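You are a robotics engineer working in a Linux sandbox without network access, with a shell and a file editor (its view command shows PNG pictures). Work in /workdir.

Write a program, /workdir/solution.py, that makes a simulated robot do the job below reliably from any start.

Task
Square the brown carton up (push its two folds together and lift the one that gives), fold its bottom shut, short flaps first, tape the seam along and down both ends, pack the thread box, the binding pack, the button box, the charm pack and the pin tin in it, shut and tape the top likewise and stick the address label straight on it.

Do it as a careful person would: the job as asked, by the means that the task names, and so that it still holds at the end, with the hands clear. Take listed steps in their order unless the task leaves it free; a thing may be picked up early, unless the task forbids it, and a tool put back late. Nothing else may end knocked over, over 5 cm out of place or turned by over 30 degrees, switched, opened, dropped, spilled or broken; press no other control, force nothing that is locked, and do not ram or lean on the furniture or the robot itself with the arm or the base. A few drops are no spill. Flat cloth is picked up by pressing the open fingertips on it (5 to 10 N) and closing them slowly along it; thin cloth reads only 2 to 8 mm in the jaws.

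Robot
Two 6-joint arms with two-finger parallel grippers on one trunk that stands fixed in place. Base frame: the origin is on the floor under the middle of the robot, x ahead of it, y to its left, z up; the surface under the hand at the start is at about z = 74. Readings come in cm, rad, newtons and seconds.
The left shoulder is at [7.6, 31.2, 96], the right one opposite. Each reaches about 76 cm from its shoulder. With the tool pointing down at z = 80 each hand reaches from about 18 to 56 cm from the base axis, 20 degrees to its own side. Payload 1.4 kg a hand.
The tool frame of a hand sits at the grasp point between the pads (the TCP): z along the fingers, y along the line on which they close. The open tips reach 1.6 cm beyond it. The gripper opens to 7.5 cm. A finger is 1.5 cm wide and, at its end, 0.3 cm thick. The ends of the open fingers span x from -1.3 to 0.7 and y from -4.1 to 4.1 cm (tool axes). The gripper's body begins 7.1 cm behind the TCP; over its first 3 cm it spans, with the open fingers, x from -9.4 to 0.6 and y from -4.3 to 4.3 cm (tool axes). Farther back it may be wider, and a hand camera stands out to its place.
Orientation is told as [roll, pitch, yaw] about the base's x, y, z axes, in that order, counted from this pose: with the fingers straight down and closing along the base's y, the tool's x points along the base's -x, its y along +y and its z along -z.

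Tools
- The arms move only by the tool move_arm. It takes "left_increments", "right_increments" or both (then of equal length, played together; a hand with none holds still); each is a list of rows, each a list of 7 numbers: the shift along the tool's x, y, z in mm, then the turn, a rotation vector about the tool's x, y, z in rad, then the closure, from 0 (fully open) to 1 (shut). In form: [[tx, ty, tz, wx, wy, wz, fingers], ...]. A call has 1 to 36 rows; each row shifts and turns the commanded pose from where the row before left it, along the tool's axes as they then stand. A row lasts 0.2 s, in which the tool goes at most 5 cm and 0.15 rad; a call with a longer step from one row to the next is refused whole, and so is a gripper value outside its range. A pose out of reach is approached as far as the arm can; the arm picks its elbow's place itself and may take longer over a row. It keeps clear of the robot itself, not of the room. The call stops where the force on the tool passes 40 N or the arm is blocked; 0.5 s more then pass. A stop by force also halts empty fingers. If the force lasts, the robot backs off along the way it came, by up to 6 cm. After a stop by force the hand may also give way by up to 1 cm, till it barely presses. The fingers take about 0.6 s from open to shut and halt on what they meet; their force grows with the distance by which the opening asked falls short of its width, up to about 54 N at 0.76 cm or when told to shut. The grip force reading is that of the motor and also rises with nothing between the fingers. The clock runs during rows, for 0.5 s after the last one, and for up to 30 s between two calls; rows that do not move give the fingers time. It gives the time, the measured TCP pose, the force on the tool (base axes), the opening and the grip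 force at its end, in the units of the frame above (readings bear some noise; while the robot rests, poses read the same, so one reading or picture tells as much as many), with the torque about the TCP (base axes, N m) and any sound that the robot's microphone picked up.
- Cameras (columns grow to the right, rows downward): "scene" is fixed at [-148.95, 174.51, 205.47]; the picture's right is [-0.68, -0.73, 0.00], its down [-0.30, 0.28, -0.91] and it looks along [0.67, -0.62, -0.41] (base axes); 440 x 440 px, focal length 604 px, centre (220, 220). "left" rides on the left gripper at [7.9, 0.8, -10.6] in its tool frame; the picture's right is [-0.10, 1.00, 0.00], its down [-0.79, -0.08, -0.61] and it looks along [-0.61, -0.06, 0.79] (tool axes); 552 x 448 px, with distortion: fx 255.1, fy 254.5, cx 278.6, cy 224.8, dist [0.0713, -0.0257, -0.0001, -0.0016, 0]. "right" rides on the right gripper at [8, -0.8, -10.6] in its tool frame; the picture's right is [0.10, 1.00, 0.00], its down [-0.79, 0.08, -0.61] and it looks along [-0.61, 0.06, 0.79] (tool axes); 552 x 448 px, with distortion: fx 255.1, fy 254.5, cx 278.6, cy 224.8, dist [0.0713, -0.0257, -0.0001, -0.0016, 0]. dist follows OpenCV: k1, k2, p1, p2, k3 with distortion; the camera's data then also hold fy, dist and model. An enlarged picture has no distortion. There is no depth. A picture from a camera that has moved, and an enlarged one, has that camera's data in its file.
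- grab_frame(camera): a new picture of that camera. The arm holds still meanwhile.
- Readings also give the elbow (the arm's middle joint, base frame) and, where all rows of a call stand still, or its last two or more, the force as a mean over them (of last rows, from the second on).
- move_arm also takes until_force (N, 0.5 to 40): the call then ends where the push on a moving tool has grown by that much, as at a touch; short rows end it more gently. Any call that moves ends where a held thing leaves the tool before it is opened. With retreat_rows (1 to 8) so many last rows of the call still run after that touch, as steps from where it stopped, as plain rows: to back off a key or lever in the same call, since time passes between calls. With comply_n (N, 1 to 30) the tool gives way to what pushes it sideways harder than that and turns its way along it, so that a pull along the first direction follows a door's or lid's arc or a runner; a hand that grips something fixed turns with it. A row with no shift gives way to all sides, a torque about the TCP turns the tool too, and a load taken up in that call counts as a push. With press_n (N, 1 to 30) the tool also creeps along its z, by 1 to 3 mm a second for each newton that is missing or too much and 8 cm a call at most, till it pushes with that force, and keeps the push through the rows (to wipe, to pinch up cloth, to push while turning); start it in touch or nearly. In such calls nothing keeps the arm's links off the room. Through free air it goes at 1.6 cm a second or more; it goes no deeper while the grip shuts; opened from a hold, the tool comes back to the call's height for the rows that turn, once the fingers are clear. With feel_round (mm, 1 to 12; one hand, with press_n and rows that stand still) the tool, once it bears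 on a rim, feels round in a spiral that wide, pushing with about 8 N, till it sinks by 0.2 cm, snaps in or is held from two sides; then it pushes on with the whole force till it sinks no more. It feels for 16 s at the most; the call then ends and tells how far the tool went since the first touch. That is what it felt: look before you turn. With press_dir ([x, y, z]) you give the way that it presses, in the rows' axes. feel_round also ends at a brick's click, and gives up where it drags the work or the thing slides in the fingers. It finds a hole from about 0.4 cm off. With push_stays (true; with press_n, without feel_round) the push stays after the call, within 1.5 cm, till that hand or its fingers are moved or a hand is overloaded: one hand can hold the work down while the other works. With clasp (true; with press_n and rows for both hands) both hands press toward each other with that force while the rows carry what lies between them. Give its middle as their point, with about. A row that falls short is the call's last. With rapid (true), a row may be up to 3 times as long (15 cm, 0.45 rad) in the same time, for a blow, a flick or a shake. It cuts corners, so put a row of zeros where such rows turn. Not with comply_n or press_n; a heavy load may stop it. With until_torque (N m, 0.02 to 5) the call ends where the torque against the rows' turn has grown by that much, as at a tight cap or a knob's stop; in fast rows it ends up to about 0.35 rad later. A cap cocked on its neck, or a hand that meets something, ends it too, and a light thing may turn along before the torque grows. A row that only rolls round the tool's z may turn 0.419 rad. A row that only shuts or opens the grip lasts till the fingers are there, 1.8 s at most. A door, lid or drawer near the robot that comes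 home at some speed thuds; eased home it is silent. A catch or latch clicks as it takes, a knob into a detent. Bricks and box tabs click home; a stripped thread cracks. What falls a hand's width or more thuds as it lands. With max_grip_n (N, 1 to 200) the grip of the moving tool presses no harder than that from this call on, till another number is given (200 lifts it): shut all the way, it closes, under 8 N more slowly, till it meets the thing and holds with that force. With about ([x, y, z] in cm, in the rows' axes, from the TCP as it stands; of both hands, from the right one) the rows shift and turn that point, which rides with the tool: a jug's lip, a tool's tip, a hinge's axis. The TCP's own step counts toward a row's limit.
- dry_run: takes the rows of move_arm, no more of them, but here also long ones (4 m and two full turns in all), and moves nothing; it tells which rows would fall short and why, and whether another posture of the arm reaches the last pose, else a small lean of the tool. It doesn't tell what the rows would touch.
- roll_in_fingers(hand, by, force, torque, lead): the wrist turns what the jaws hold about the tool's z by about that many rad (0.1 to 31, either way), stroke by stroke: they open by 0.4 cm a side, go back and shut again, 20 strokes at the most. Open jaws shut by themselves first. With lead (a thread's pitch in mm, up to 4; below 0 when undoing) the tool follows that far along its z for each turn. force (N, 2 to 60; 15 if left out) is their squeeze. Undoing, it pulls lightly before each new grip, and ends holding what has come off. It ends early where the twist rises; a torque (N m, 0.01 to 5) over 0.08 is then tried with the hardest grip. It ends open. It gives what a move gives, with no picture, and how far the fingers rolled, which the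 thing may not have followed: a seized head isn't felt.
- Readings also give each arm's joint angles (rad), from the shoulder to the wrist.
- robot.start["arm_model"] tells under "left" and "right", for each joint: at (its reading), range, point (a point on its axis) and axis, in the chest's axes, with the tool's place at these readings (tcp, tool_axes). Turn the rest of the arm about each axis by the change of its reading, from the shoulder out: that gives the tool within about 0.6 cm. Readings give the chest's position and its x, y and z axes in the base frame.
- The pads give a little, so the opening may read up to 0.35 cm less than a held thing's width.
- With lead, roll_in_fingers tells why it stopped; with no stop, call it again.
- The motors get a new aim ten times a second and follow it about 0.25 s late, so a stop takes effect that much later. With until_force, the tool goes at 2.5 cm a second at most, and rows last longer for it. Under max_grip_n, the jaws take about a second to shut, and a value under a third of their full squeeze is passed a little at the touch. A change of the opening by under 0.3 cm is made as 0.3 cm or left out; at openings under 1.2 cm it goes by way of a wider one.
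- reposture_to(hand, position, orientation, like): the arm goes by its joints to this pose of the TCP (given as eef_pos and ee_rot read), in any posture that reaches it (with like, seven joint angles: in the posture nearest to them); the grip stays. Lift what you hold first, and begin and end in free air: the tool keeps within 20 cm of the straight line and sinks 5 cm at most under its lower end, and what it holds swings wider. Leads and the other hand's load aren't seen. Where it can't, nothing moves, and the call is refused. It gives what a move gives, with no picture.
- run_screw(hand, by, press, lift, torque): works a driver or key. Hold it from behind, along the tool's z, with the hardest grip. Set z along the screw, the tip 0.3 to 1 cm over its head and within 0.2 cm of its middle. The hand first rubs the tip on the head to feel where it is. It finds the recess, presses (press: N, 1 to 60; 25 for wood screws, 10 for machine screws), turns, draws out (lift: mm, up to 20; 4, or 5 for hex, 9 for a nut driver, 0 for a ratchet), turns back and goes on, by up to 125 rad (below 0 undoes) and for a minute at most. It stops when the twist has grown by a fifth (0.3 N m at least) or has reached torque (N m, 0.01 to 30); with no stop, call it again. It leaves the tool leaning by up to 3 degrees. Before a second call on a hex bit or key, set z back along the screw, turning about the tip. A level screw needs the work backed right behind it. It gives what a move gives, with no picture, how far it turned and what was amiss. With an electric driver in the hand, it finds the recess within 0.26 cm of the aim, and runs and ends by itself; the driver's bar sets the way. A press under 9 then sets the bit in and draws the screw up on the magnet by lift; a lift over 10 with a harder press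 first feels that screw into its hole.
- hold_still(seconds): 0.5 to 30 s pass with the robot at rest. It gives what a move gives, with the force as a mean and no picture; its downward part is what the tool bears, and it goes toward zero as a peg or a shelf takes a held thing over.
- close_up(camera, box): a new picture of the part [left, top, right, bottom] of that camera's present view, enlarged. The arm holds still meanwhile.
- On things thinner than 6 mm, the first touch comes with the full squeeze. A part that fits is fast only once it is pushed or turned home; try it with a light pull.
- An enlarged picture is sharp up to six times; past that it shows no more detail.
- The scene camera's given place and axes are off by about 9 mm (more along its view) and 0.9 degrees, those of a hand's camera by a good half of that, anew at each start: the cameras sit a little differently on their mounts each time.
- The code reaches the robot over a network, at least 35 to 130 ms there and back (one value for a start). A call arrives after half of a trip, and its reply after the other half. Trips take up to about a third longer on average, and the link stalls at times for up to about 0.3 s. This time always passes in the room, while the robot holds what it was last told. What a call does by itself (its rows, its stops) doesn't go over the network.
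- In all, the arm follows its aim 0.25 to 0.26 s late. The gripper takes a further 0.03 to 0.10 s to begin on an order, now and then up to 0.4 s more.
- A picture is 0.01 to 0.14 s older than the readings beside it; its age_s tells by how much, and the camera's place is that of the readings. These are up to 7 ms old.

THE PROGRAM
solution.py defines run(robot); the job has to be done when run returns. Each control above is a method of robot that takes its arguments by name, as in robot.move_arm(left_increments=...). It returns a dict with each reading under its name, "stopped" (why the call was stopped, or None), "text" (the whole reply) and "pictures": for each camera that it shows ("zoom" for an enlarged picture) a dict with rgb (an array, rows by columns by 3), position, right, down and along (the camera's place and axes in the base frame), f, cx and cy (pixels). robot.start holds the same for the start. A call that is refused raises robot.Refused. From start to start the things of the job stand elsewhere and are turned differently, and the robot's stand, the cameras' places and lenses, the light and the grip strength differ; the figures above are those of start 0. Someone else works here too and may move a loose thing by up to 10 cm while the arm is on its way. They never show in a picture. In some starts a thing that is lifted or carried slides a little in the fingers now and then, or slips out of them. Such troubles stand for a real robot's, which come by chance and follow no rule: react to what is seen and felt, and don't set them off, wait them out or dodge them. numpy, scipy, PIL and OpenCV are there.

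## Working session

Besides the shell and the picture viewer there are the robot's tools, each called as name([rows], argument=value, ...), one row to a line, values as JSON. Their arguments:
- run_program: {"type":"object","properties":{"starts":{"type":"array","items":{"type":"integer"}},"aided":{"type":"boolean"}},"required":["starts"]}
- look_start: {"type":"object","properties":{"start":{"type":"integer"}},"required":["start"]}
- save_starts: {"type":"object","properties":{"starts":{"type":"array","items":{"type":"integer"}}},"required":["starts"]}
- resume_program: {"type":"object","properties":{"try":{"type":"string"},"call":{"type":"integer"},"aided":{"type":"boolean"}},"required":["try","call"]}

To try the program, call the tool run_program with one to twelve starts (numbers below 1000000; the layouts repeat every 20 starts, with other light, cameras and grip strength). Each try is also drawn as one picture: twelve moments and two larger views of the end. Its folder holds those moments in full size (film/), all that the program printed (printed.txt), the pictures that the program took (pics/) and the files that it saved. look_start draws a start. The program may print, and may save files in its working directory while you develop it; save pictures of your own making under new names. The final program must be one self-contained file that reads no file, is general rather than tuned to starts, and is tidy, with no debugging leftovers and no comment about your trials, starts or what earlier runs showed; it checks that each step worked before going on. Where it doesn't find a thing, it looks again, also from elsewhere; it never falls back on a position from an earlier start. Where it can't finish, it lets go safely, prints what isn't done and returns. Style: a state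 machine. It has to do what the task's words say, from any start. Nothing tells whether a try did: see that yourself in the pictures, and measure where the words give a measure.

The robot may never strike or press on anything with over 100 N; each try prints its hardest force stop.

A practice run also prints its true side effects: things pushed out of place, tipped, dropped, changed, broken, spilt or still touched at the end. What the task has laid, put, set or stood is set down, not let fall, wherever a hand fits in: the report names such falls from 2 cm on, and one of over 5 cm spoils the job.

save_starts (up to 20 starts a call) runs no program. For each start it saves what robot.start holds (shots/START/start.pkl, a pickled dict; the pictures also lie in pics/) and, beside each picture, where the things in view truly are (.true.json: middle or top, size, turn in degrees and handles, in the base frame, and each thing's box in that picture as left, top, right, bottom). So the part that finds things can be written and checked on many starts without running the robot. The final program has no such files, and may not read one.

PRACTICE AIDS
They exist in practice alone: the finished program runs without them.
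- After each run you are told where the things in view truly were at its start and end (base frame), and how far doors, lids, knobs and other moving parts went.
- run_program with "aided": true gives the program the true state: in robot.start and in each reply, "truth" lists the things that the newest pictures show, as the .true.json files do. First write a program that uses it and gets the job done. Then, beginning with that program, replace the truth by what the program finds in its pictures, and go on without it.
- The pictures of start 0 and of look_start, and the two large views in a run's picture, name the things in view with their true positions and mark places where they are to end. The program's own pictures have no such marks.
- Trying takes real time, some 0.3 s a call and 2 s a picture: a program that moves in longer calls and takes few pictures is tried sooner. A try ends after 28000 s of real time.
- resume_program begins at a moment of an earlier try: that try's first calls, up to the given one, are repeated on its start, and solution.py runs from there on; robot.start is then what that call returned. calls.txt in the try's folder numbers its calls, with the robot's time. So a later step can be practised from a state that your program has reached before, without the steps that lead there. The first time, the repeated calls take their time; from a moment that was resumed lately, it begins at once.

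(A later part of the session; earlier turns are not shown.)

```bash
cd /workdir && cat src/60_fold.py src/62_gun.py
```

```text
# ---------------------------------------------------------------- handling the carton

FLAT_PLACE = (39.5, -17.0, 90.0)    # x, y and heading where it is squared up,
LYING_PLACE = (39.8, -8.5, 90.0)    # where it lies on its side,
TAPING_PLACE = (44.0, -8.8, 145.0)  # where it is folded and taped,
PACKING_PLACE = (42.8, -7.2, 150.0)  # where it is packed
LABEL_PLACE = (42.0, -4.5, 170.0)   # and where it gets its label
CARTON_WEIGHT = 1.3
MAT_FRICTION = 0.4


def lean_axes(frame, along=0.0, across=0.0, yaw=0.0):
    """Fingers down, with the wrist leant toward the frame's x by along and toward its y by across."""
    return frame[:3, :3] @ about(X, -across) @ about(Y, along) @ about(Z, yaw) @ DOWN


def touch(frame, point, axes, force=(0, 0, 0), opening=None):
    """A waypoint with the fingertips at a point of a frame, pushing with a force in its axes."""
    return Way(tool_at(apply(frame, point), axes, FINGERTIP), opening, frame[:3, :3] @ force)


def together(steps):
    return {arm: [step[arm] for step in steps] for arm in steps[0]}


def lift_off(rig, arms, offset=(0, 0, 3)):
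    """Ends the hands' push and lifts them."""
    rig.move({arm: [Way(arm.goal), shifted(arm.goal, offset)] for arm in arms}, speed=6)


def drag(rig, carton, place):
    """Slides the flat or the shut carton over the mat under two fingertips."""
    spread, top = (10.5, TABLE + 1.0) if carton.lying else (8.0, TABLE + 2 * LID)
    press = 9.0
    others = FURNITURE[1:] + [b for name, blocks in rig.things.items() if name != "carton" for b in blocks]
    rim = outline(carton.but(place=(0, 0, 0)).blocks()[4:])[::3]

    def path(detour):
        """It moves aside by the detour, turns there, and moves back."""
        shift = np.r_[detour, 0]
        corners = [carton.place, mix(carton.place, place, 0.05) + shift, mix(carton.place, place, 0.95) + shift, place]
        return [carton.place] + [mix(a, b, share) for a, b in zip(corners, corners[1:]) for count in
                                 [1 + int((np.hypot(*(b - a)[:2]) + np.radians(abs(b - a)[2]) * spread) / 2.5)]
                                 for share in np.arange(1, count + 1) / count]

    def merit(detour):
        points = np.vstack([apply(flat_pose(*at[:2], 0, at[2]), rim) for at in path(detour)[1:-1]])
        return min(distance_to_blocks(np.c_[points, np.zeros(len(points))], others), 1.5) - 0.05 * np.hypot(*detour)

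    def tips(at):
        return {arm: apply(flat_pose(*at[:2], top, at[2]), (arm.side * spread, 0, 0)) for arm in rig.arms}

    def hands(at, rise, force, toward=None):
        ways = {}
        for arm, point in tips(at).items():
            pull = 0 if toward is None else MAT_FRICTION * force * unit(point - tips(toward)[arm] + 1e-6)
            axes = hand_axes(-15 * arm.side, 12, -15 * arm.side)
            ways[arm] = touch(np.eye(4), point + rise * Z, axes, pull - force * Z, 0)
        return ways

    detour = max(product(np.arange(-4.5, 2, 1.5), np.arange(-4.5, 5, 1.5)), key=merit)
    note("drag", detour, merit(detour))
    places = path(detour)
    rig.go(hands(places[0], 3, 0))
    rig.move(together([hands(places[0], 0, 0), hands(places[0], 0, press)]), speed=4)
    rig.insist([hands(at, 0, press, before) for before, at in zip(places, places[1:])], most=3, speed=5, level=True)
    rig.move(together([hands(place, 0, press), hands(place, 0, 0), hands(place, 3, 0)]), speed=5)
    return carton.but(place=place)


def square_up(rig, carton):
    """Pushes the two folds together, lifts the one that gives, and bends it past square so that it stays."""
    left, right = rig.arms
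    side = WIDTH - 2 * CARD
    wall = carton.blocks()[2].frame
    frame = flat_pose(*wall[:2, 3], TABLE, carton.place[2] - 90)
    stop, hinge = np.array([0, 11.7, 0.2]), np.array([0, -11.7, 0.4])
    tip, left_axes = (-0.1, 0, TIP), frame[:3, :3] @ hand_axes(0, 0, -45)

    def at(degrees, force, roll=0, steep=None, bite=1.0, back=0.0):
        fold = hinge + (side - 0.1) * about(X, -degrees) @ -Y
        line = unit(fold - stop)
        press = line if steep is None else about(X, -steep) @ -Y
        axes = frame[:3, :3] @ hand_axes(0, min(0.27 * degrees, -roll, 33), roll)
        point = (-0.1, 0, TIP - bite)
        return {left: Way(tool_at(apply(frame, stop + back * Y), left_axes, tip), 0,
                          frame[:3, :3] @ (line * (1, 1, 0) * force - 2 * Z * (force > 0)), tip),
                right: Way(tool_at(apply(frame, fold + back * press), axes, point), 0,
                           frame[:3, :3] @ (-press * force), point)}

    opened = 90 - carton.shear
    lifting = [(30, 9, 0), (45, 6, -10), (60, 5, -20), (75, 4, -30), (90, 4, -40)]
    if opened < 15:
        start = at(0, 0, bite=0.2, back=1.3)
    else:
        start = at(opened, 0, np.interp(opened, (30, 90), (0, -40)), back=1.5)
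    rig.go({arm: Way(shifted(way.tool, 5 * Z), 0) for arm, way in start.items()})
    rig.move(start, speed=8)
    if opened < 15:
        breaking = ((2, 3), (5, 16), (8, 20), (12, 18), (20, 13))
        rig.move(together([at(degrees, force, bite=0.5) for degrees, force in breaking]), speed=4, spin=10)
    rig.move(together([at(*step) for step in lifting if step[0] > opened] + [at(97, 6, -45, 70)]), speed=6, spin=20)
    rig.move({left: [shifted(left.goal, (0, 5, 6)), shifted(left.goal, (0, 22, 16))]})
    rig.move({right: [at(*step, 80)[right] for step in ((105, 6, -45), (120, 5, -40), (135, 4, -35))]}, speed=6, spin=20)
    rig.wait(6)
    rig.move({right: [at(degrees, force, -40, 80)[right] for degrees, force in ((120, 1), (100, 0), (85, 0))]},
             speed=6, spin=20)
    rig.move({right: shifted(right.goal, (0, -5, 6))})
    return carton.but(place=(*wall[:2, 3], carton.place[2]), shear=0.0)


def stand_up(rig, carton, place):
    """Pinches the upper long flap of the lying carton and stands it on its far end."""
    hand = rig.left
    standing = carton.but(place=place, lying=False)
    offset = inverse(carton.frame) @ carton.blocks()[7].frame
    grip = pose(apply(offset, (0, 2, 0)) + 3 * X, lean_axes(np.eye(4), 55, 0, 180))
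    edge = carton.frame @ pose((0, WIDTH / 2, -carton.depth))

    def tipped(degrees):
        return edge @ pose(axes=about(X, degrees)) @ inverse(edge) @ carton.frame

    def rising(degrees):
        return pose((tipped(degrees) @ grip)[:3, 3], (tipped(22) @ grip)[:3, :3])

    def carrying(share, lift):
        frame = between(tipped(22), standing.frame, share)
        frame[2, 3] = TABLE + carton.depth * abs(frame[2, 2]) + WIDTH / 2 * abs(frame[2, 1]) + lift
        return frame @ grip

    rig.go({hand: Way(rising(0) @ pose((0, 0, -5.5)), 4), rig.right: rest_pose(rig.right)})
    rig.move({hand: rising(0)}, speed=6)
    rig.move({hand: [Way(rising(degrees), opening) for degrees, opening in ((0, 2.4), (8, 1.9), (16, 1.3), (22, 1.2))]},
             speed=6)
    rig.grip({hand: 0})
    note("flap", hand.opening)
    hand.load = (CARTON_WEIGHT, apply(inverse(grip), (0, 0, 0)))
    rig.move({hand: [carrying(0, 1.5)] + [carrying(share, 2) for share in (0.25, 0.5, 0.75, 1)]}, speed=8, spin=22, rest=2)
    rig.move({hand: carrying(1, 0)}, speed=3)
    hand.load = None
    rig.grip({hand: 3.5})
    back = carrying(1, 0) @ pose((0, 0, -5.5))
    rig.move({hand: [back, shifted(back @ pose((0, 0, -1)), 4 * Z)]})
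    return standing


def shift(rig, carton, place):
    """Pinches a long flap of the standing carton and slides it to another place."""
    moved = carton.but(place=place)
    motion = moved.frame @ inverse(carton.frame)
    back = pose((0, 0, -5.5))

    def room(option):
        arm, tool = option
        tools = tool, tool @ back, motion @ tool, motion @ tool @ back
        reach = min(arm.solve(at)[1] for at in tools)
        return min(10 * reach, *(rig.clearance(arm, at, 3.5, skip=("carton",), alone=True) for at in tools), 3)

    grips = [(arm, flap @ pose((np.sign(lean) * 2, 2, 0), lean_axes(pose(axes=about(X, -90)), lean, 0, yaw)))
             for arm in rig.arms for flap, _, _ in carton.blocks()[7:5:-1] for lean in (35, -35, 50, -50, 15, -15)
             for yaw in (0, 180)]
    hand, tool = max(grips, key=room)
    note("shift", hand.name, room((hand, tool)), tool[:3, 3], tool[:3, 2])
    rig.go({hand: Way(tool @ back, 3.5), rig.other(hand): rest_pose(rig.other(hand))})
    rig.move({hand: tool}, speed=6)
    rig.grip({hand: 0}, max_grip_n=200)
    rig.insist([{hand: Way(motion @ tool)}], most=3, within=0.3, level=True, speed=4, spin=12)
    rig.grip({hand: 3.5})
    rig.move({hand: motion @ tool @ back})
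    return moved


def clasp(rig, frame, force, across, clear=0.0, along=(30, 22)):
    """Waypoints with the two hands' tips against the end walls, at the origin of a frame."""
    return {arm: touch(frame, (arm.side * (LENGTH / 2 + clear), 0, 0), lean_axes(frame, lean * arm.side, tilt, -90),
                       (-arm.side * force, 0, 0), 0) for arm, lean, tilt in zip(rig.arms, along, across)}


def lay_over(rig, carton):
    """Lifts the carton off its open flaps by its end walls, lets it swing, and lays it on its side."""
    radius, foot, force = WIDTH / 2 + 5, 13.9, 8.0
    start = carton.frame @ pose((0, 5, 0.8))
    end = flat_pose(41.5, -8.5, TABLE + radius, 90)

    def rolled(degrees):
        cos, sin = np.cos(np.radians(degrees)), np.sin(np.radians(degrees))
        return end @ pose((0, radius * sin + foot * (1 - cos), radius * (cos - 1) + foot * sin + 0.2))

    high = rolled(22)
    high[2, 3] = TABLE + 20.5
    midway = between(start, high, 0.5)
    midway[2, 3] = TABLE + 20.3

    def lead(steps, **options):
        rig.move(together([clasp(rig, *step) for step in steps]), **options)

    rig.go(clasp(rig, start, 0, (30, 42), 2.5))
    lead([(start, 0, (30, 42)), (start, force, (30, 42))], speed=5)
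    lead([(shifted(start, 3 * Z), force, (30, 42)), (midway, force, (25, 30))], speed=7, spin=20, rest=2)
    lead([(high, force, (10, 10)), (high, force, (-12, -12))], speed=7, spin=20, rest=2)
    lead([(rolled(25), force, (-12, -12)), (rolled(12), force, (-12, -12)), (rolled(0), 0.8 * force, (-10, -10))], speed=4)
    lead([(end, 0, (-10, -10)), (end, 0, (-5, -5), 2.5)], speed=4)
    return Carton(LYING_PLACE, True, under=SHUT)


# ---------------------------------------------------------------- folding flaps

SHORT_STAGES = (0, 55, 92, 142)    # degrees of a short flap, for which the next three hold
SHORT_LEVER, SHORT_OFFSET = (6.5, 6.3, 5.3, 4.1), (3.0, 3.2, 3.8, 4.7)
SHORT_LEAN = {"left": ((38, -5, -91), (21, -1, -92), (16, -1, -93), (15, -2, -92)),
              "right": ((-10, 25, -55), (-10, 17, -87), (-4, 3, -86), (0, -2, -89))}
LONG_STEPS = ((0, 6.8), (8, 6.8), (18, 6.8), (30, 6.8), (45, 6.7), (60, 6.6), (75, 6.3), (91, 5.9))  # degrees, lever
LONG_LEAN = {"left": ((26, -40, 148), (24, 2, 148)), "right": ((2, 32, -162), (0, 5, -162))}
STOP_LEAN = {"left": (22, -35, 148), "right": (10, 44, 155)}


def flap_point(outward, degrees, lever, off):
    """A point on the outer face of a flap, or so far off it."""
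    hinge, half = (SHORT_HINGE, (LENGTH - CARD) / 2) if outward[0] else (LONG_HINGE, (WIDTH - CARD) / 2)
    cos, sin = np.cos(np.radians(degrees)), np.sin(np.radians(degrees))
    return outward * (half - lever * sin + off * cos) + Z * (hinge + lever * cos + off * sin)


def flap_force(outward, degrees, lever):
    """The push that bends a flap's crease."""
    moment = (28.0 if outward[0] else 42.0) * min(1, degrees / 15 + 0.1)
    return -(outward * np.cos(np.radians(degrees)) + Z * np.sin(np.radians(degrees))) * moment / lever


def fold_short_flaps(rig, carton):
    """Bends both short flaps at once, far past level, so that they spring back to level only."""
    def at(degrees, off=0.4, share=1.0):
        ways = {}
        for arm in rig.arms:
            outward = arm.side * X
            lever, offset, *lean = (np.interp(degrees, SHORT_STAGES, column) for column in
                                    (SHORT_LEVER, SHORT_OFFSET, *zip(*SHORT_LEAN[arm.name])))
            ways[arm] = touch(carton.frame, flap_point(outward, degrees, lever, off) + offset * Y,
                              lean_axes(carton.frame, *lean), share * flap_force(outward, degrees, lever), 0)
        return ways

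    rig.go(at(0, 2.5, 0))
    for stretch in ((0, 10, 22), (45, 68), (88, 105), (125, 144, 144)):
        rig.insist([at(degrees) for degrees in stretch], most=3, tries=1, speed=6)
    rig.wait(6)
    rig.move(together([at(115, share=0.4), at(88, share=0), at(80, 3, 0)]), speed=8)
    return carton.but(shear=0.0, flaps=(85, 85, *carton.flaps[2:]))


def fold_long_flap(rig, carton, mover):
    """Bends the long flap on one hand's side down once, while the other hand keeps the carton from sliding."""
    frame, stopper, outward = carton.frame, rig.other(mover), -mover.side * Y
    own, facing = (3, 2) if mover is rig.left else (2, 3)
    stop_height = LONG_HINGE + 3.5 if carton.flaps[facing] < 15 else 4.2

    def pushing(degrees, lever, off=0.4, share=1.0):
        force = share * flap_force(outward, degrees, lever)
        cos, sin = np.cos(np.radians(degrees)), np.sin(np.radians(degrees))
        rubbing = -0.3 * np.linalg.norm(force) * cos * (Z * cos - outward * sin)
        return touch(frame, flap_point(outward, degrees, lever, off),
                     lean_axes(frame, *mix(*LONG_LEAN[mover.name], degrees / 90)), force + rubbing, 0)

    def stopping(off, force):
        return touch(frame, -outward * (WIDTH / 2 + 0.25 + off) + stop_height * Z,
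                     lean_axes(frame, *STOP_LEAN[stopper.name]), force * (outward - 0.2 * Z), 0)

    rig.go({mover: pushing(0, 6.8, 2, 0), stopper: stopping(2, 0)})
    rig.insist([{mover: pushing(*step), stopper: stopping(0, -0.85 * flap_force(outward, *step) @ outward)}
                for step in LONG_STEPS], speed=6)
    rig.wait(3)
    rig.move({stopper: stopping(2, 0), mover: [pushing(70, 6, share=0.3), pushing(50, 6, share=0), pushing(45, 6, 3, 0)]},
             speed=8)
    flaps = carton.flaps.copy()
    flaps[own] = 50
    return carton.but(flaps=flaps)


# ---------------------------------------------------------------- the tape gun

# Its frame lies in its middle, with x toward the roller and z up while it lies on its side.
ROLLER, ROLLER_RADIUS = np.array([14.15, -5.05, 0.0]), 1.2
BLADE = np.array([13.0, -2.6, 0.0])
GUN_LEVEL = TABLE + 2.9
GUN_WEIGHT, GUN_BALANCE = 4.3, np.array([2.5, 0.5, 0.0])
HANDLE_WIDTH = 2.2
FOREHAND = pose((-5.6, -1.75, -0.2), hand_axes(0, 25, 0))     # the grip that reaches it where it is kept
BACKHAND = pose((-5.0, -1.75, -0.7), hand_axes(180, -6, 0))   # the grip that can tape
GUN_PARK = flat_pose(38, -55, GUN_LEVEL, 40)                  # where both grips reach it
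GUN_SPHERES = np.vstack(
    [beads((-14.3, -1.75, z), (-3, -1.75, z), 1.2, 6) for z in (-0.7, 0.7)]
    + [[(3.6 + 4.4 * np.cos(a), 0.9 + 4.4 * np.sin(a), z, 1.0) for a in np.arange(0, 6.28, 0.63)] for z in (-1.9, 1.9)]
    + [beads((-4, -2.7, -2.6), (11, -4.6, -2.6), 0.3, 6), beads(ROLLER - 1.7 * Z, ROLLER + 1.7 * Z, ROLLER_RADIUS, 3)])
GUN = Thing("tape gun", {"red": 1.0, "tape": 1.0}, [block(np.eye(4), (12.8, 1.85, 3), (-8.8, -1.75, 0)),
                                                   block(np.eye(4), (10.6, 10.6, 4.7), (3.6, 0.95, 0.2), 24)], GUN_LEVEL, 1)


def gun_blocks(frame):
    return [block(frame, (13, HANDLE_WIDTH, 3.8), (-8.9, -1.75, 0)), block(frame, (10.7, 10.7, 5.8), (3.6, 0.9, 0)),
            block(frame, (7, 5, 5.8), (12, -3.8, 0))]


def gun_over(carton, along, height, tilt):
    """The gun's pose with its roller in the plane of the seam and its handle raised by tilt degrees."""
    axes = about(Y, -tilt) @ np.array([-X, Z, Y]).T
    return carton @ tool_at((along, 0, height), axes, ROLLER)


def take_gun(rig, frame, grip):
    hand, tool = rig.right, frame @ grip
    rig.go({hand: Way(tool @ pose((0, 0, -6)), 4.5)})
    rig.move({hand: tool}, speed=8)
    rig.grip({hand: 0}, max_grip_n=200)
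    note("gun", hand.opening)
    if abs(hand.opening - HANDLE_WIDTH) > 0.5:
        raise Trouble("the hand missed the gun's handle")
    del rig.things[GUN.name]
    hand.hold(GUN.name, carried(inverse(grip), GUN_SPHERES), (GUN_WEIGHT, apply(inverse(grip), GUN_BALANCE)))
    rig.move({hand: shifted(tool, 5 * Z)}, speed=6)


def lay_gun(rig, frame, grip):
    hand, tool = rig.right, frame @ grip
    rig.go({hand: shifted(tool, 4 * Z)}, speed=18)
    rig.move({hand: shifted(tool, 0.1 * Z)}, speed=4)
    hand.hold(None)
    rig.move({hand: tool})
    rig.grip({hand: 4.5})
    rig.things[GUN.name] = gun_blocks(frame)
    rig.move({hand: tool @ pose((0, 0, -6))})


class Taping:
    """One strip of tape: up the far wall, along the seam, and down the near wall."""

    END, TOP = LENGTH / 2 + ROLLER_RADIUS, LID + ROLLER_RADIUS   # the roller's middle on a wall and on the flaps
    LEG = 6.5

    def __init__(self, rig, carton):
        self.rig, self.frame = rig, carton.frame
        self.extra = np.zeros(3)       # push that makes up for the drag, in the carton's axes
        self.paid_out = 0

    def way(self, along, height, tilt, push=(0, 0, 0)):
        return Way(gun_over(self.frame, along, height, tilt) @ BACKHAND, None, self.frame[:3, :3] @ push,
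                   apply(inverse(BACKHAND), ROLLER))

    def roll(self, steps, normal=(0, 0, 0), force=0.0):
        """Leads the roller through steps while it presses along a normal; it never rolls back."""
        hand, axes, normal = self.rig.right, self.frame[:3, :3], np.asarray(normal, float)
        for step in steps:
            way = self.way(*step)
            ahead = unit(apply(way.tool, way.point) - apply(hand.goal, way.point) + 1e-9) @ axes
            for _ in range(3):
                reply = self.rig.move({hand: self.way(*step, normal * force + self.extra)}, speed=4, spin=20)
                self.paid_out += heard(reply, "rip")
                miss = hand.miss() @ axes
                miss -= normal * (normal @ miss)
                behind = miss @ ahead
                self.extra = self.extra + 0.7 * hand.effort(axes @ (miss - 0.5 * ahead * min(behind, 0))) @ axes
                self.extra /= max(1, np.linalg.norm(self.extra) / 6)
                note("roll", step, apply(inverse(self.frame) @ hand.now(), way.point), self.extra, hand.opening)
                if np.linalg.norm(miss) > 3:
                    raise Trouble("the roller has left its way")
                if behind < 0.5:
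                    break

    def shut_flaps(self):
        """The left hand's open fingers press both long flaps down."""
        hand, axes = self.rig.left, lean_axes(self.frame, 30, 0, 180)
        self.rig.go({hand: touch(self.frame, (6, 0, LID + 8), axes, opening=JAW)})
        steps = ((4, 0, JAW), (3, 8, 7), (1.5, 14, 6), (0.3, 20, 5))
        self.rig.move({hand: [touch(self.frame, (6, 0, LID + rise), axes, -force * Z, opening)
                              for rise, force, opening in steps]}, speed=4, rest=1)
        note("shut", hand.miss())
        if hand.miss()[2] < -0.8:
            raise Trouble("the long flaps do not go down")

    def steady(self, point, lean):
        """One fingertip holds the carton; more force than this would drive it into the card."""
        hand, axes = self.rig.left, lean_axes(self.frame, *lean)
        lift_off(self.rig, [hand], self.frame[:3, :3] @ (1.5, -2, 3))
        self.rig.go({hand: touch(self.frame, (*point, LID + 3), axes, opening=0)})
        self.rig.move({hand: [touch(self.frame, (*point, LID + 0.4), axes, -force * Z) for force in (0, 13)]}, speed=4)

    def far_half(self):
        hand, end, top = self.rig.right, self.END, self.TOP
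        start = (-end, LID - self.LEG, 96)
        self.rig.go({hand: self.way(-end - 2.5, *start[1:])}, speed=15)
        self.rig.move({hand: [self.way(*start), self.way(*start, 7 * X + 0.7 * Z)]}, speed=3, rest=3)
        self.extra = 1.5 * Z
        self.roll([(-end, LID - depth, 96) for depth in (4.5, 2.5, 1.2)], X, 7)
        self.roll([(-end, LID - 0.9, 96)], X, 1)
        self.extra /= 2
        self.roll([(-end, top, 95), (-9.8, top, 92)])
        self.extra[2] = 0
        self.roll([(-9, top, 90), (-7, top, 88), (-4.5, top, 84)], -Z, 11)

    def near_half(self):
        end, top = self.END, self.TOP
        self.steady((1.8, -6.3), (16, -47, 173))
        self.extra = 1.3 * X
        self.roll([(-1.5, top, 76), (1.5, top, 68), (4.5, top, 59), (7.5, top, 51), (10, top, 45)], -Z, 9)
        self.steady((-2.5, -2.2), (22, -46, 179))
        self.extra /= 2
        self.roll([(10.6, top, 45)], -Z, 1)
        self.roll([(end + 0.5, top - 0.2, 43), (end + 0.5, LID - 0.8, 41)])
        self.extra = -1.5 * Z
        self.roll([(end, LID - depth, 40) for depth in (2, 4.2, self.LEG)], -X, 6)

    def cut(self):
        """Tips the gun till its blade bites, and backs off."""
        hand = self.rig.right
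        for tilt in range(47, 73, 5):
            reach = max(ROLLER_RADIUS, -apply(gun_over(np.eye(4), 0, 0, tilt), BLADE)[0])
            way = self.way(LENGTH / 2 + reach, LID - self.LEG, tilt, self.extra - 6 * X)
            if heard(self.rig.move({hand: way}, speed=3, spin=15), "snap"):
                break
        note("cut", tilt)
        reply = self.rig.move({hand: self.way(self.END + 4, LID - 6, 58)}, speed=3)
        if heard(reply, "rip"):
            raise Trouble("the tape is not cut")
        lift_off(self.rig, [self.rig.left], (0, 2, 3))
```

```bash
cd /workdir && cat src/64_pack.py src/66_label.py src/90_job.py
```

```text
# ---------------------------------------------------------------- packing

FLOOR = TABLE + 2 * CARD
RELEASE_ROLL = 14.0
BOARD_THICKNESS = 0.6
BOARD = Thing("order board", {"wood": 1.0, "card": 0.3, "white": 0.7, "yellow": 0.5, "red": 0.5, "pink": 0.5, "blue": 0.5,
                              "green": 0.5}, [block(np.eye(4), (20, 26, BOARD_THICKNESS))], TABLE + BOARD_THICKNESS / 2, 2)


class Good(Thing):
    """One of the things to pack."""

    def __init__(self, name, colours, size, turns, slot, ahead, pitch, shove=None):
        shape = [block(np.eye(4), size, sides=max(turns, 4))]
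        super().__init__(name, {**colours, "white": 0.75}, shape, TABLE + size[2] / 2, turns)
        self.size = size
        self.slot = slot      # where it is set down: x and y in the carton's frame, and height over its floor
        self.ahead = ahead    # how far from its middle the fingertips take it
        self.pitch = pitch    # the hand's lean, with which it fits between the flaps there
        self.shove = shove    # where its far end is pushed to, to make room

    def grip(self):
        """The tool's pose in its frame."""
        height = 0.45 * (1 + np.sin(np.radians(self.pitch))) - self.size[2] / 2
        return tool_at((self.ahead, 0, height), hand_axes(0, self.pitch, 0), FINGERTIP)

    def spheres(self):
        half = np.array(self.size) / 2 - 1
        return np.array([(*(half * (a, b, -1)), 1) for a in (-1, 0, 1) for b in (-1, 1)])


GOODS = (Good("thread box", {"blue": 1}, (9.2, 5.0, 3.1), 2, (-0.2, 3.3, 0), 3.6, 16, -2.4),
         Good("binding pack", {"green": 1, "light green": 1}, (9.5, 4.5, 2.0), 2, (0.0, -3.3, 0), 3.8, 16, -2.4),
         Good("button box", {"yellow": 1}, (6.8, 4.2, 2.6), 2, (-7.4, -3.3, 0), -0.9, 34),
         Good("charm pack", {"pink": 1, "red": 0.6, "yellow": 0.5}, (5.6, 5.6, 2.4), 4, (-1.2, -3.0, 2.0), 2.2, 16),
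         Good("pin tin", {"red": 1}, (5.4, 5.4, 2.3), 24, (-7.2, 3.1, 0), -0.3, 35))
ENTRY = ((22, 40, -5, 0), (18.5, 34, -5.3, 0), (12.5, 28, -6, 0), (10, 27, -5.9, 0), (7.5, 27, -5.5, 0.3))


def best_grasp(rig, good, frame):
    """The tool pose that takes a thing with most room to spare."""
    hand, options = rig.left, []
    for spin, lean in product(np.arange(good.turns) * 360 / good.turns, (0, 8, -8, 16, -16)):
        tool = frame @ pose(axes=about(Z, spin) @ about(X, lean)) @ good.grip()
        tool = shifted(tool, 2.4 * abs(np.sin(np.radians(lean))) * Z)
        reach = min(hand.solve(shifted(tool, rise * Z))[1] for rise in (0, 7))
        if reach > 0.03:
            room = rig.clearance(hand, shifted(tool, 0.8 * Z), JAW, skip=(good.name, BOARD.name))
            options.append((min(room, 0.8) + 4 * min(reach, 0.25) - 0.03 * abs(lean) - 0.002 * abs(wrap(heading(tool) - 90)),
                            room, tool))
    if not options or max(options, key=lambda option: option[0])[1] < -0.3:
        raise Trouble("the hand cannot get at the " + good.name)
    return max(options, key=lambda option: option[0])[2]


def take_good(rig, good, tool):
    hand = rig.left
    rig.move({hand: tool}, speed=7)
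    rig.grip({hand: 0}, max_grip_n=30)
    note(good.name, hand.opening)
    if abs(hand.opening - good.size[1]) > 0.5:
        raise Trouble("the hand missed the " + good.name)
    del rig.things[good.name]
    hand.hold(good.name, carried(inverse(good.grip()), good.spheres()))
    rig.move({hand: shifted(tool, 6 * Z)}, speed=8)


def put_good(rig, good, carton):
    """Threads the hand in between the flaps, sets the thing down in its slot, and pushes it on if it has to."""
    hand, frame = rig.left, carton.frame
    floor, roll = FLOOR - frame[2, 3], RELEASE_ROLL * np.sign(good.slot[1])

    def inside(height, pitch, along, aside, opening=None):
        axes = frame[:3, :3] @ about(X, roll * aside) @ hand_axes(180, pitch, 0)
        return touch(frame, (along, aside * good.slot[1], floor + height), axes, opening=opening)

    def behind(height, along, aside=1.0, opening=None):
        pitch = np.interp(along, (-8.2, -7.2, -6.45, -5.2, -3.75), (42, 38, 33, 25, 16))
        return inside(height, pitch, along, aside, opening)

    rise = good.slot[2] + good.size[2] / 2 + good.size[1] / 2 * np.sin(np.radians(RELEASE_ROLL))
    down = frame @ pose((*good.slot[:2], floor + rise), about(X, roll) @ about(Z, 180)) @ good.grip()
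    above = shifted(down, (3.6 - good.slot[2]) * Z)
    rig.go({hand: inside(*ENTRY[0])})
    rig.move({hand: [inside(*step) for step in ENTRY[1:]] + [above]}, speed=8, spin=25, rest=1)
    rig.move({hand: down}, speed=5, rest=1)
    note("down", hand.miss(), hand.opening)
    hand.hold(None)
    rig.grip({hand: good.size[1] + 0.9})
    if good.shove is not None:
        height = good.size[2] - 1.2
        rig.move({hand: [above, behind(height + 2.4, -6, 0.9, 3.5), behind(height + 2.4, -8, 0.9, 2)]}, speed=7)
        rig.move({hand: behind(height, -8)}, speed=5)
        rig.move({hand: [behind(height, along) for along in (-6, good.shove - 1.4)]}, speed=4, rest=1)
        above = shifted(hand.goal, 2.5 * Z)
    rig.move({hand: [above] + [inside(*step, 3.5) for step in ENTRY[::-1]]}, speed=10, spin=25)


# ---------------------------------------------------------------- the label

# Its frame lies in its middle, with x pointing away from the end that overhangs the feeder.
LABEL_LENGTH = 11.4
LABEL = Thing("address label", {"white": 1.0}, [block(np.eye(4), (11.6, 7.7, 0.02))], TABLE + 7.5, 2)
LABEL_PINCH = -4.3
LABEL_ON_CARTON = flat_pose(0, 3.9, LONG_HINGE + CARD / 2, 180)   # beside the seam


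def feeder_blocks(frame):
    return [block(frame, (11.8, 12, 7.5), (2.6, 0, -3.8))]


def pinch(frame, swing, along=LABEL_PINCH, rise=0.0, back=0.0):
    """The tool's pose with one finger under the label and one over it; the arm is swung aside by so many degrees."""
    axes = about(Z, swing) @ about(Y, 22) @ np.array([-Y, -Z, X]).T
    return frame @ tool_at((along, 0, rise) - back * about(Z, swing) @ X, axes, FINGERTIP)


def take_label(rig, frame):
    """Pinches the label's free end and peels it off; returns the swing of the grip."""
    hand = rig.right

    def room(swing):
        return min(min(rig.clearance(hand, pinch(frame, swing, back=back), 3, skip=(LABEL.name,)), 2.0) for back in (0, 4))

    swing = max((0, 6, -6, 12, -12, 18), key=room)
    rig.go({hand: Way(pinch(frame, swing, back=4.2), 3)})
    rig.move({hand: pinch(frame, swing)}, speed=4, rest=1)
    rig.grip({hand: 0})
    rig.move({hand: [pinch(frame, swing, rise=9), pinch(frame, swing, rise=12, back=1.5)]}, speed=4)
    note("label", swing, hand.opening)
    hand.hold("label", np.vstack([beads((x, 0, 2), (x, 2.5, 11.5), 1, 5) for x in (-3.3, -0.3, 2.7)]))
    return swing


def on_label(frame, x, y, rise, force=0.0):
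    return touch(frame, (x, y, rise), frame[:3, :3] @ hand_axes(80, -13, -18), -force * Z, 0)


def lay_label(rig, frame, swing):
    """Sets the label's far end down first, and lets go of the near end while the left hand holds it."""
    left, right = rig.arms
    free = LABEL_LENGTH / 2 - LABEL_PINCH + 0.25

    def held(degrees):
        return pinch(frame, swing, LABEL_LENGTH / 2 - free * np.cos(np.radians(degrees)), free * np.sin(np.radians(degrees)))

    rig.go({right: shifted(held(35), 4 * Z)}, speed=12)
    for degrees in (35, 25, 12, 3.5):
        rig.move({right: held(degrees)}, speed=3, rest=1)
    right.hold(None)
    rig.go({left: on_label(frame, 2, 0, 3)})
    rig.move({left: [on_label(frame, 2, 0, 0.3), on_label(frame, 2, 0, 0.3, 10)]}, speed=4)
    rig.move({right: Way(held(4), 1.2)}, rest=2)
    rig.move({right: [pinch(frame, swing, rise=1, back=1), pinch(frame, swing, rise=1, back=5)]}, speed=3)
    rig.move({right: pinch(frame, swing, rise=5, back=8)})
    lift_off(rig, [left])
    rig.go({arm: rest_pose(arm) for arm in rig.arms})


def press_label(rig, frame):
    """Dabs the label down all over; rubbing it would drag the carton along."""
    spots = [(x, y * (-1) ** row) for row, x in enumerate(np.linspace(4.7, -4.7, 6)) for y in (-2.5, 0, 2.5)]
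    rig.go({rig.left: on_label(frame, *spots[0], 3)})
    rig.move({rig.left: [on_label(frame, *spot, rise, force) for spot in spots
                         for rise, force in ((1.3, 0), (0.3, 8), (0.3, 8), (1.3, 0))]}, speed=6)
    lift_off(rig, [rig.left])


# ---------------------------------------------------------------- the job

SURVEY = ((33, 28, 96, 0, 0, 0), (38, 16, 92, -45, 5, 10), (46, 22, 93, -70, 15, -10), (45, 36, 89, -10, 5, -20),
          (36, 42, 88, 50, 15, 10), (30, 32, 90, 60, 25, -20), (32, 20, 95, 10, 0, -10))  # of the left hand: place, lean
LOOKS = ((0, 0, 0 * X), (8, 30, 0 * X), (8, -30, -8 * X), (10, 0, 12 * Y), (10, 0, -12 * Y))  # farther, swung, shifted
PARTS = ("square the carton", "shut and tape its bottom", "pack it", "shut and tape its top", "stick the label on",
         "put the gun back")
SQUARING, BOTTOM, PACKING, TOP, LABELLING, TIDYING, FINISHED = range(7)


class Job:
    """The state machine. Each state is a method that does one step and returns the next state."""

    def __init__(self, robot):
        self.rig = Rig(robot)
        self.part = SQUARING
        self.carton = self.gun_home = None
        self.places = {}               # the frame of each thing, as last seen
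        self.goods = list(GOODS)       # those still to be packed
        self.visits = Counter()

    def run(self):
        state = self.survey
        while state is not None:
            key = self.part, len(self.goods), state.__name__
            self.visits[key] += 1
            note("STATE", *key, self.visits[key])
            if self.visits[key] > (30 if state == self.inspect else 4):
                return self.give_up()
            try:
                state = state()
            except Trouble as trouble:
                print("Trouble in %s: %s." % (state.__name__, trouble))
                return self.give_up()

    def give_up(self):
        print("Not done:", "; ".join(PARTS[self.part:]))

    # ------------------------------------------------------------ looking

    def expect(self, carton):
        self.carton = carton
        self.rig.things["carton"] = carton.blocks()

    def look_at(self, arm, point, distance, swing=0.0):
        """A picture from above a point."""
        offset = point - arm.base
        yaw = np.degrees(np.arctan2(offset[1], offset[0])) + swing
        for more, aside, pitch in product((0, 5, 10), (0, 25, -25), (5, 20, 35)):
            tool = tool_at(point, hand_axes(yaw + aside, pitch, 0), (1, 0, distance + more))
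            if arm.solve(tool)[1] > 0.12 and self.rig.clearance(arm, tool, JAW) > 1.5:
                self.rig.go({arm: Way(tool, JAW)})
                break
        return self.rig.look(arm)

    def find(self, thing, views, centre=(0, 0), reach=np.inf):
        """Notes where a thing lies, if the views show it."""
        frame = thing.find(views, centre, reach, ground=BOARD_THICKNESS if thing in GOODS else 0.0)
        if frame is not None and thing in GOODS and hidden(frame[:3, 3], frame[None, :3, 3] - 9 * Z,
                                                           self.rig.things[BOARD.name]).sum() == 0:
            frame = thing.find(views, frame[:3, 3], 2)
        if frame is not None:
            self.put(thing, frame)
        return frame is not None

    def put(self, thing, frame):
        if thing is LABEL and frame[0, 0] < 0:
            frame = frame @ pose(axes=about(Z, 180))
        self.places[thing.name] = frame
        self.rig.things[thing.name] = {GUN.name: gun_blocks, LABEL.name: feeder_blocks}.get(thing.name, thing.blocks)(frame)

    def seek(self, thing, arm, distance=15):
        """Looks for a thing where it was, then from higher up and from elsewhere; returns its frame."""
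        point, views = self.places[thing.name][:3, 3], []
        for more, swing, shift in LOOKS:
            views.append(self.look_at(arm, point + shift, distance + more, swing))
            if self.find(thing, views[-1:], point, 14) or len(views) > 2 and self.find(thing, views):
                return self.places[thing.name]
        raise Trouble("the %s is nowhere to be seen" % thing.name)

    # ------------------------------------------------------------ states

    def survey(self):
        rig, views = self.rig, []
        shift = np.array([0, 0, 1.5]) * (self.visits[SQUARING, len(GOODS), "survey"] - 1)
        for x, y, z, yaw, pitch, roll in SURVEY:
            rig.move({arm: pose((x, y if arm.side > 0 else -8 - y, z) + shift, hand_axes(yaw * arm.side, pitch, roll * arm.side))
                      for arm in rig.arms}, speed=22, spin=40)
            views += [rig.look(arm) for arm in rig.arms]
        settled = rig.calibration.settle(views)
        for arm in rig.arms:
            arm.goal = arm.now()
        if not settled:
            raise Trouble("the mat's grid does not show clearly")
        carton, (_, share) = fit_carton(Sight(views, BROWN), Carton(FLAT_PLACE, True, FLAT_SHEAR), 14, 48)
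        if share < 0.7 or not all(self.find(thing, views) for thing in (GUN, LABEL, BOARD)):
            raise Trouble("not all things show")
        if not all(self.find(good, views, self.places[BOARD.name][:3, 3], 19) or self.find(good, views) for good in GOODS):
            raise Trouble("not all goods show")
        self.expect(carton)
        self.gun_home = self.places[GUN.name]
        return self.park_gun

    def park_gun(self):
        take_gun(self.rig, self.seek(GUN, self.rig.right), FOREHAND)
        lay_gun(self.rig, GUN_PARK, FOREHAND)
        self.put(GUN, GUN_PARK)
        return self.inspect

    def inspect(self):
        """Looks at the carton and picks the step that it needs next."""
        rig, carton = self.rig, self.carton
        height = TABLE + (32 if carton.depth > 10 and not carton.lying else 27)
        rig.go({arm: Way(pose((33, carton.place[1] + 15.5 * arm.side, height), hand_axes(-52 * arm.side, 25, 0)), JAW)
                for arm in rig.arms})
        carton, (_, share) = fit_carton(Sight([rig.look(arm) for arm in rig.arms], BROWN), carton, 12, 32)
        if share < 0.6:
            raise Trouble("the carton does not look as it should")
        self.expect(carton)
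        if carton.lying:
            if self.part == SQUARING and carton.shear > 60 and not carton.near(FLAT_PLACE, 1.5, 4):
                return self.align
            if carton.shear > 12 and self.part <= BOTTOM:
                return self.square
            self.part = max(self.part, BOTTOM)
            return self.stand
        if self.part == PACKING:
            if carton.depth > 10:
                return self.turn_over
            return self.pack if carton.near(PACKING_PLACE, 1.3, 5) else self.move_carton
        if self.part == LABELLING:
            return self.stick_label if carton.near(LABEL_PLACE, 2.5, 8) else self.align
        if self.part == TIDYING:
            return self.return_gun
        if not carton.near(TAPING_PLACE, *((1.2, 4) if max(carton.flaps) < 15 else (3.5, 10))):
            return self.move_carton
        if min(carton.flaps[:2]) < 79 and max(carton.flaps[2:]) < 15:
            return self.fold_short
        if min(carton.flaps[2:]) < 38:
            return self.fold_long
        return self.tape if carton.place[0] > TAPING_PLACE[0] - 1.8 else self.move_carton

    def align(self):
        self.expect(drag(self.rig, self.carton, FLAT_PLACE if self.carton.lying else LABEL_PLACE))
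        return self.inspect

    def square(self):
        self.expect(square_up(self.rig, self.carton))
        return self.inspect

    def stand(self):
        self.expect(stand_up(self.rig, self.carton, PACKING_PLACE if self.part == PACKING else TAPING_PLACE))
        return self.inspect

    def move_carton(self):
        self.expect(shift(self.rig, self.carton, PACKING_PLACE if self.part == PACKING else TAPING_PLACE))
        return self.inspect

    def fold_short(self):
        self.expect(fold_short_flaps(self.rig, self.carton))
        return self.inspect

    def fold_long(self):
        for arm, flap in zip(self.rig.arms, (3, 2)):
            if self.carton.flaps[flap] < 38:
                self.expect(fold_long_flap(self.rig, self.carton, arm))
        return self.inspect

    def tape(self):
        rig = self.rig
        take_gun(rig, self.seek(GUN, rig.right), BACKHAND)
        taping = Taping(rig, self.carton)
        taping.shut_flaps()
        self.expect(self.carton.but(flaps=SHUT))
        taping.far_half()
        taping.near_half()
        taping.cut()
        rig.go({rig.left: rest_pose(rig.left)})
        lay_gun(rig, GUN_PARK, BACKHAND)
        self.put(GUN, GUN_PARK)
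        self.part += 1
        return self.inspect

    def turn_over(self):
        self.expect(lay_over(self.rig, self.carton))
        return self.inspect

    def pack(self):
        rig, hand = self.rig, self.rig.left
        good = self.goods[0]
        rig.go({rig.right: rest_pose(rig.right)})
        view = self.look_at(hand, np.mean([self.places[other.name][:3, 3] for other in self.goods], 0), 24)
        for other in self.goods:
            self.find(other, [view], self.places[other.name][:3, 3], 12)
        for _ in range(4):
            known = self.places[good.name]
            rig.go({hand: Way(shifted(best_grasp(rig, good, known), 7 * Z), JAW)})
            if not self.find(good, [rig.look(hand)], known[:3, 3], 12):
                self.seek(good, hand)
            elif gap(known, self.places[good.name])[0] < 1.0:
                break
        tool = best_grasp(rig, good, self.places[good.name])
        rig.go({hand: Way(shifted(tool, 5 * Z), JAW)})
        take_good(rig, good, tool)
        put_good(rig, good, self.carton)
        self.goods.remove(good)
        if self.goods:
            return self.pack
        self.part = TOP
        return self.inspect

    def stick_label(self):
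        rig = self.rig
        rig.go({rig.left: rest_pose(rig.left)})
        swing = take_label(rig, self.seek(LABEL, rig.right, 13))
        frame = self.carton.frame @ LABEL_ON_CARTON
        lay_label(rig, frame, swing)
        press_label(rig, frame)
        self.part = TIDYING
        return self.inspect

    def return_gun(self):
        take_gun(self.rig, self.seek(GUN, self.rig.right), FOREHAND)
        lay_gun(self.rig, self.gun_home, FOREHAND)
        self.rig.go({arm: Way(rest_pose(arm), JAW) for arm in self.rig.arms})
        self.part = FINISHED
        return None


def run(robot):
    Job(robot).run()
```

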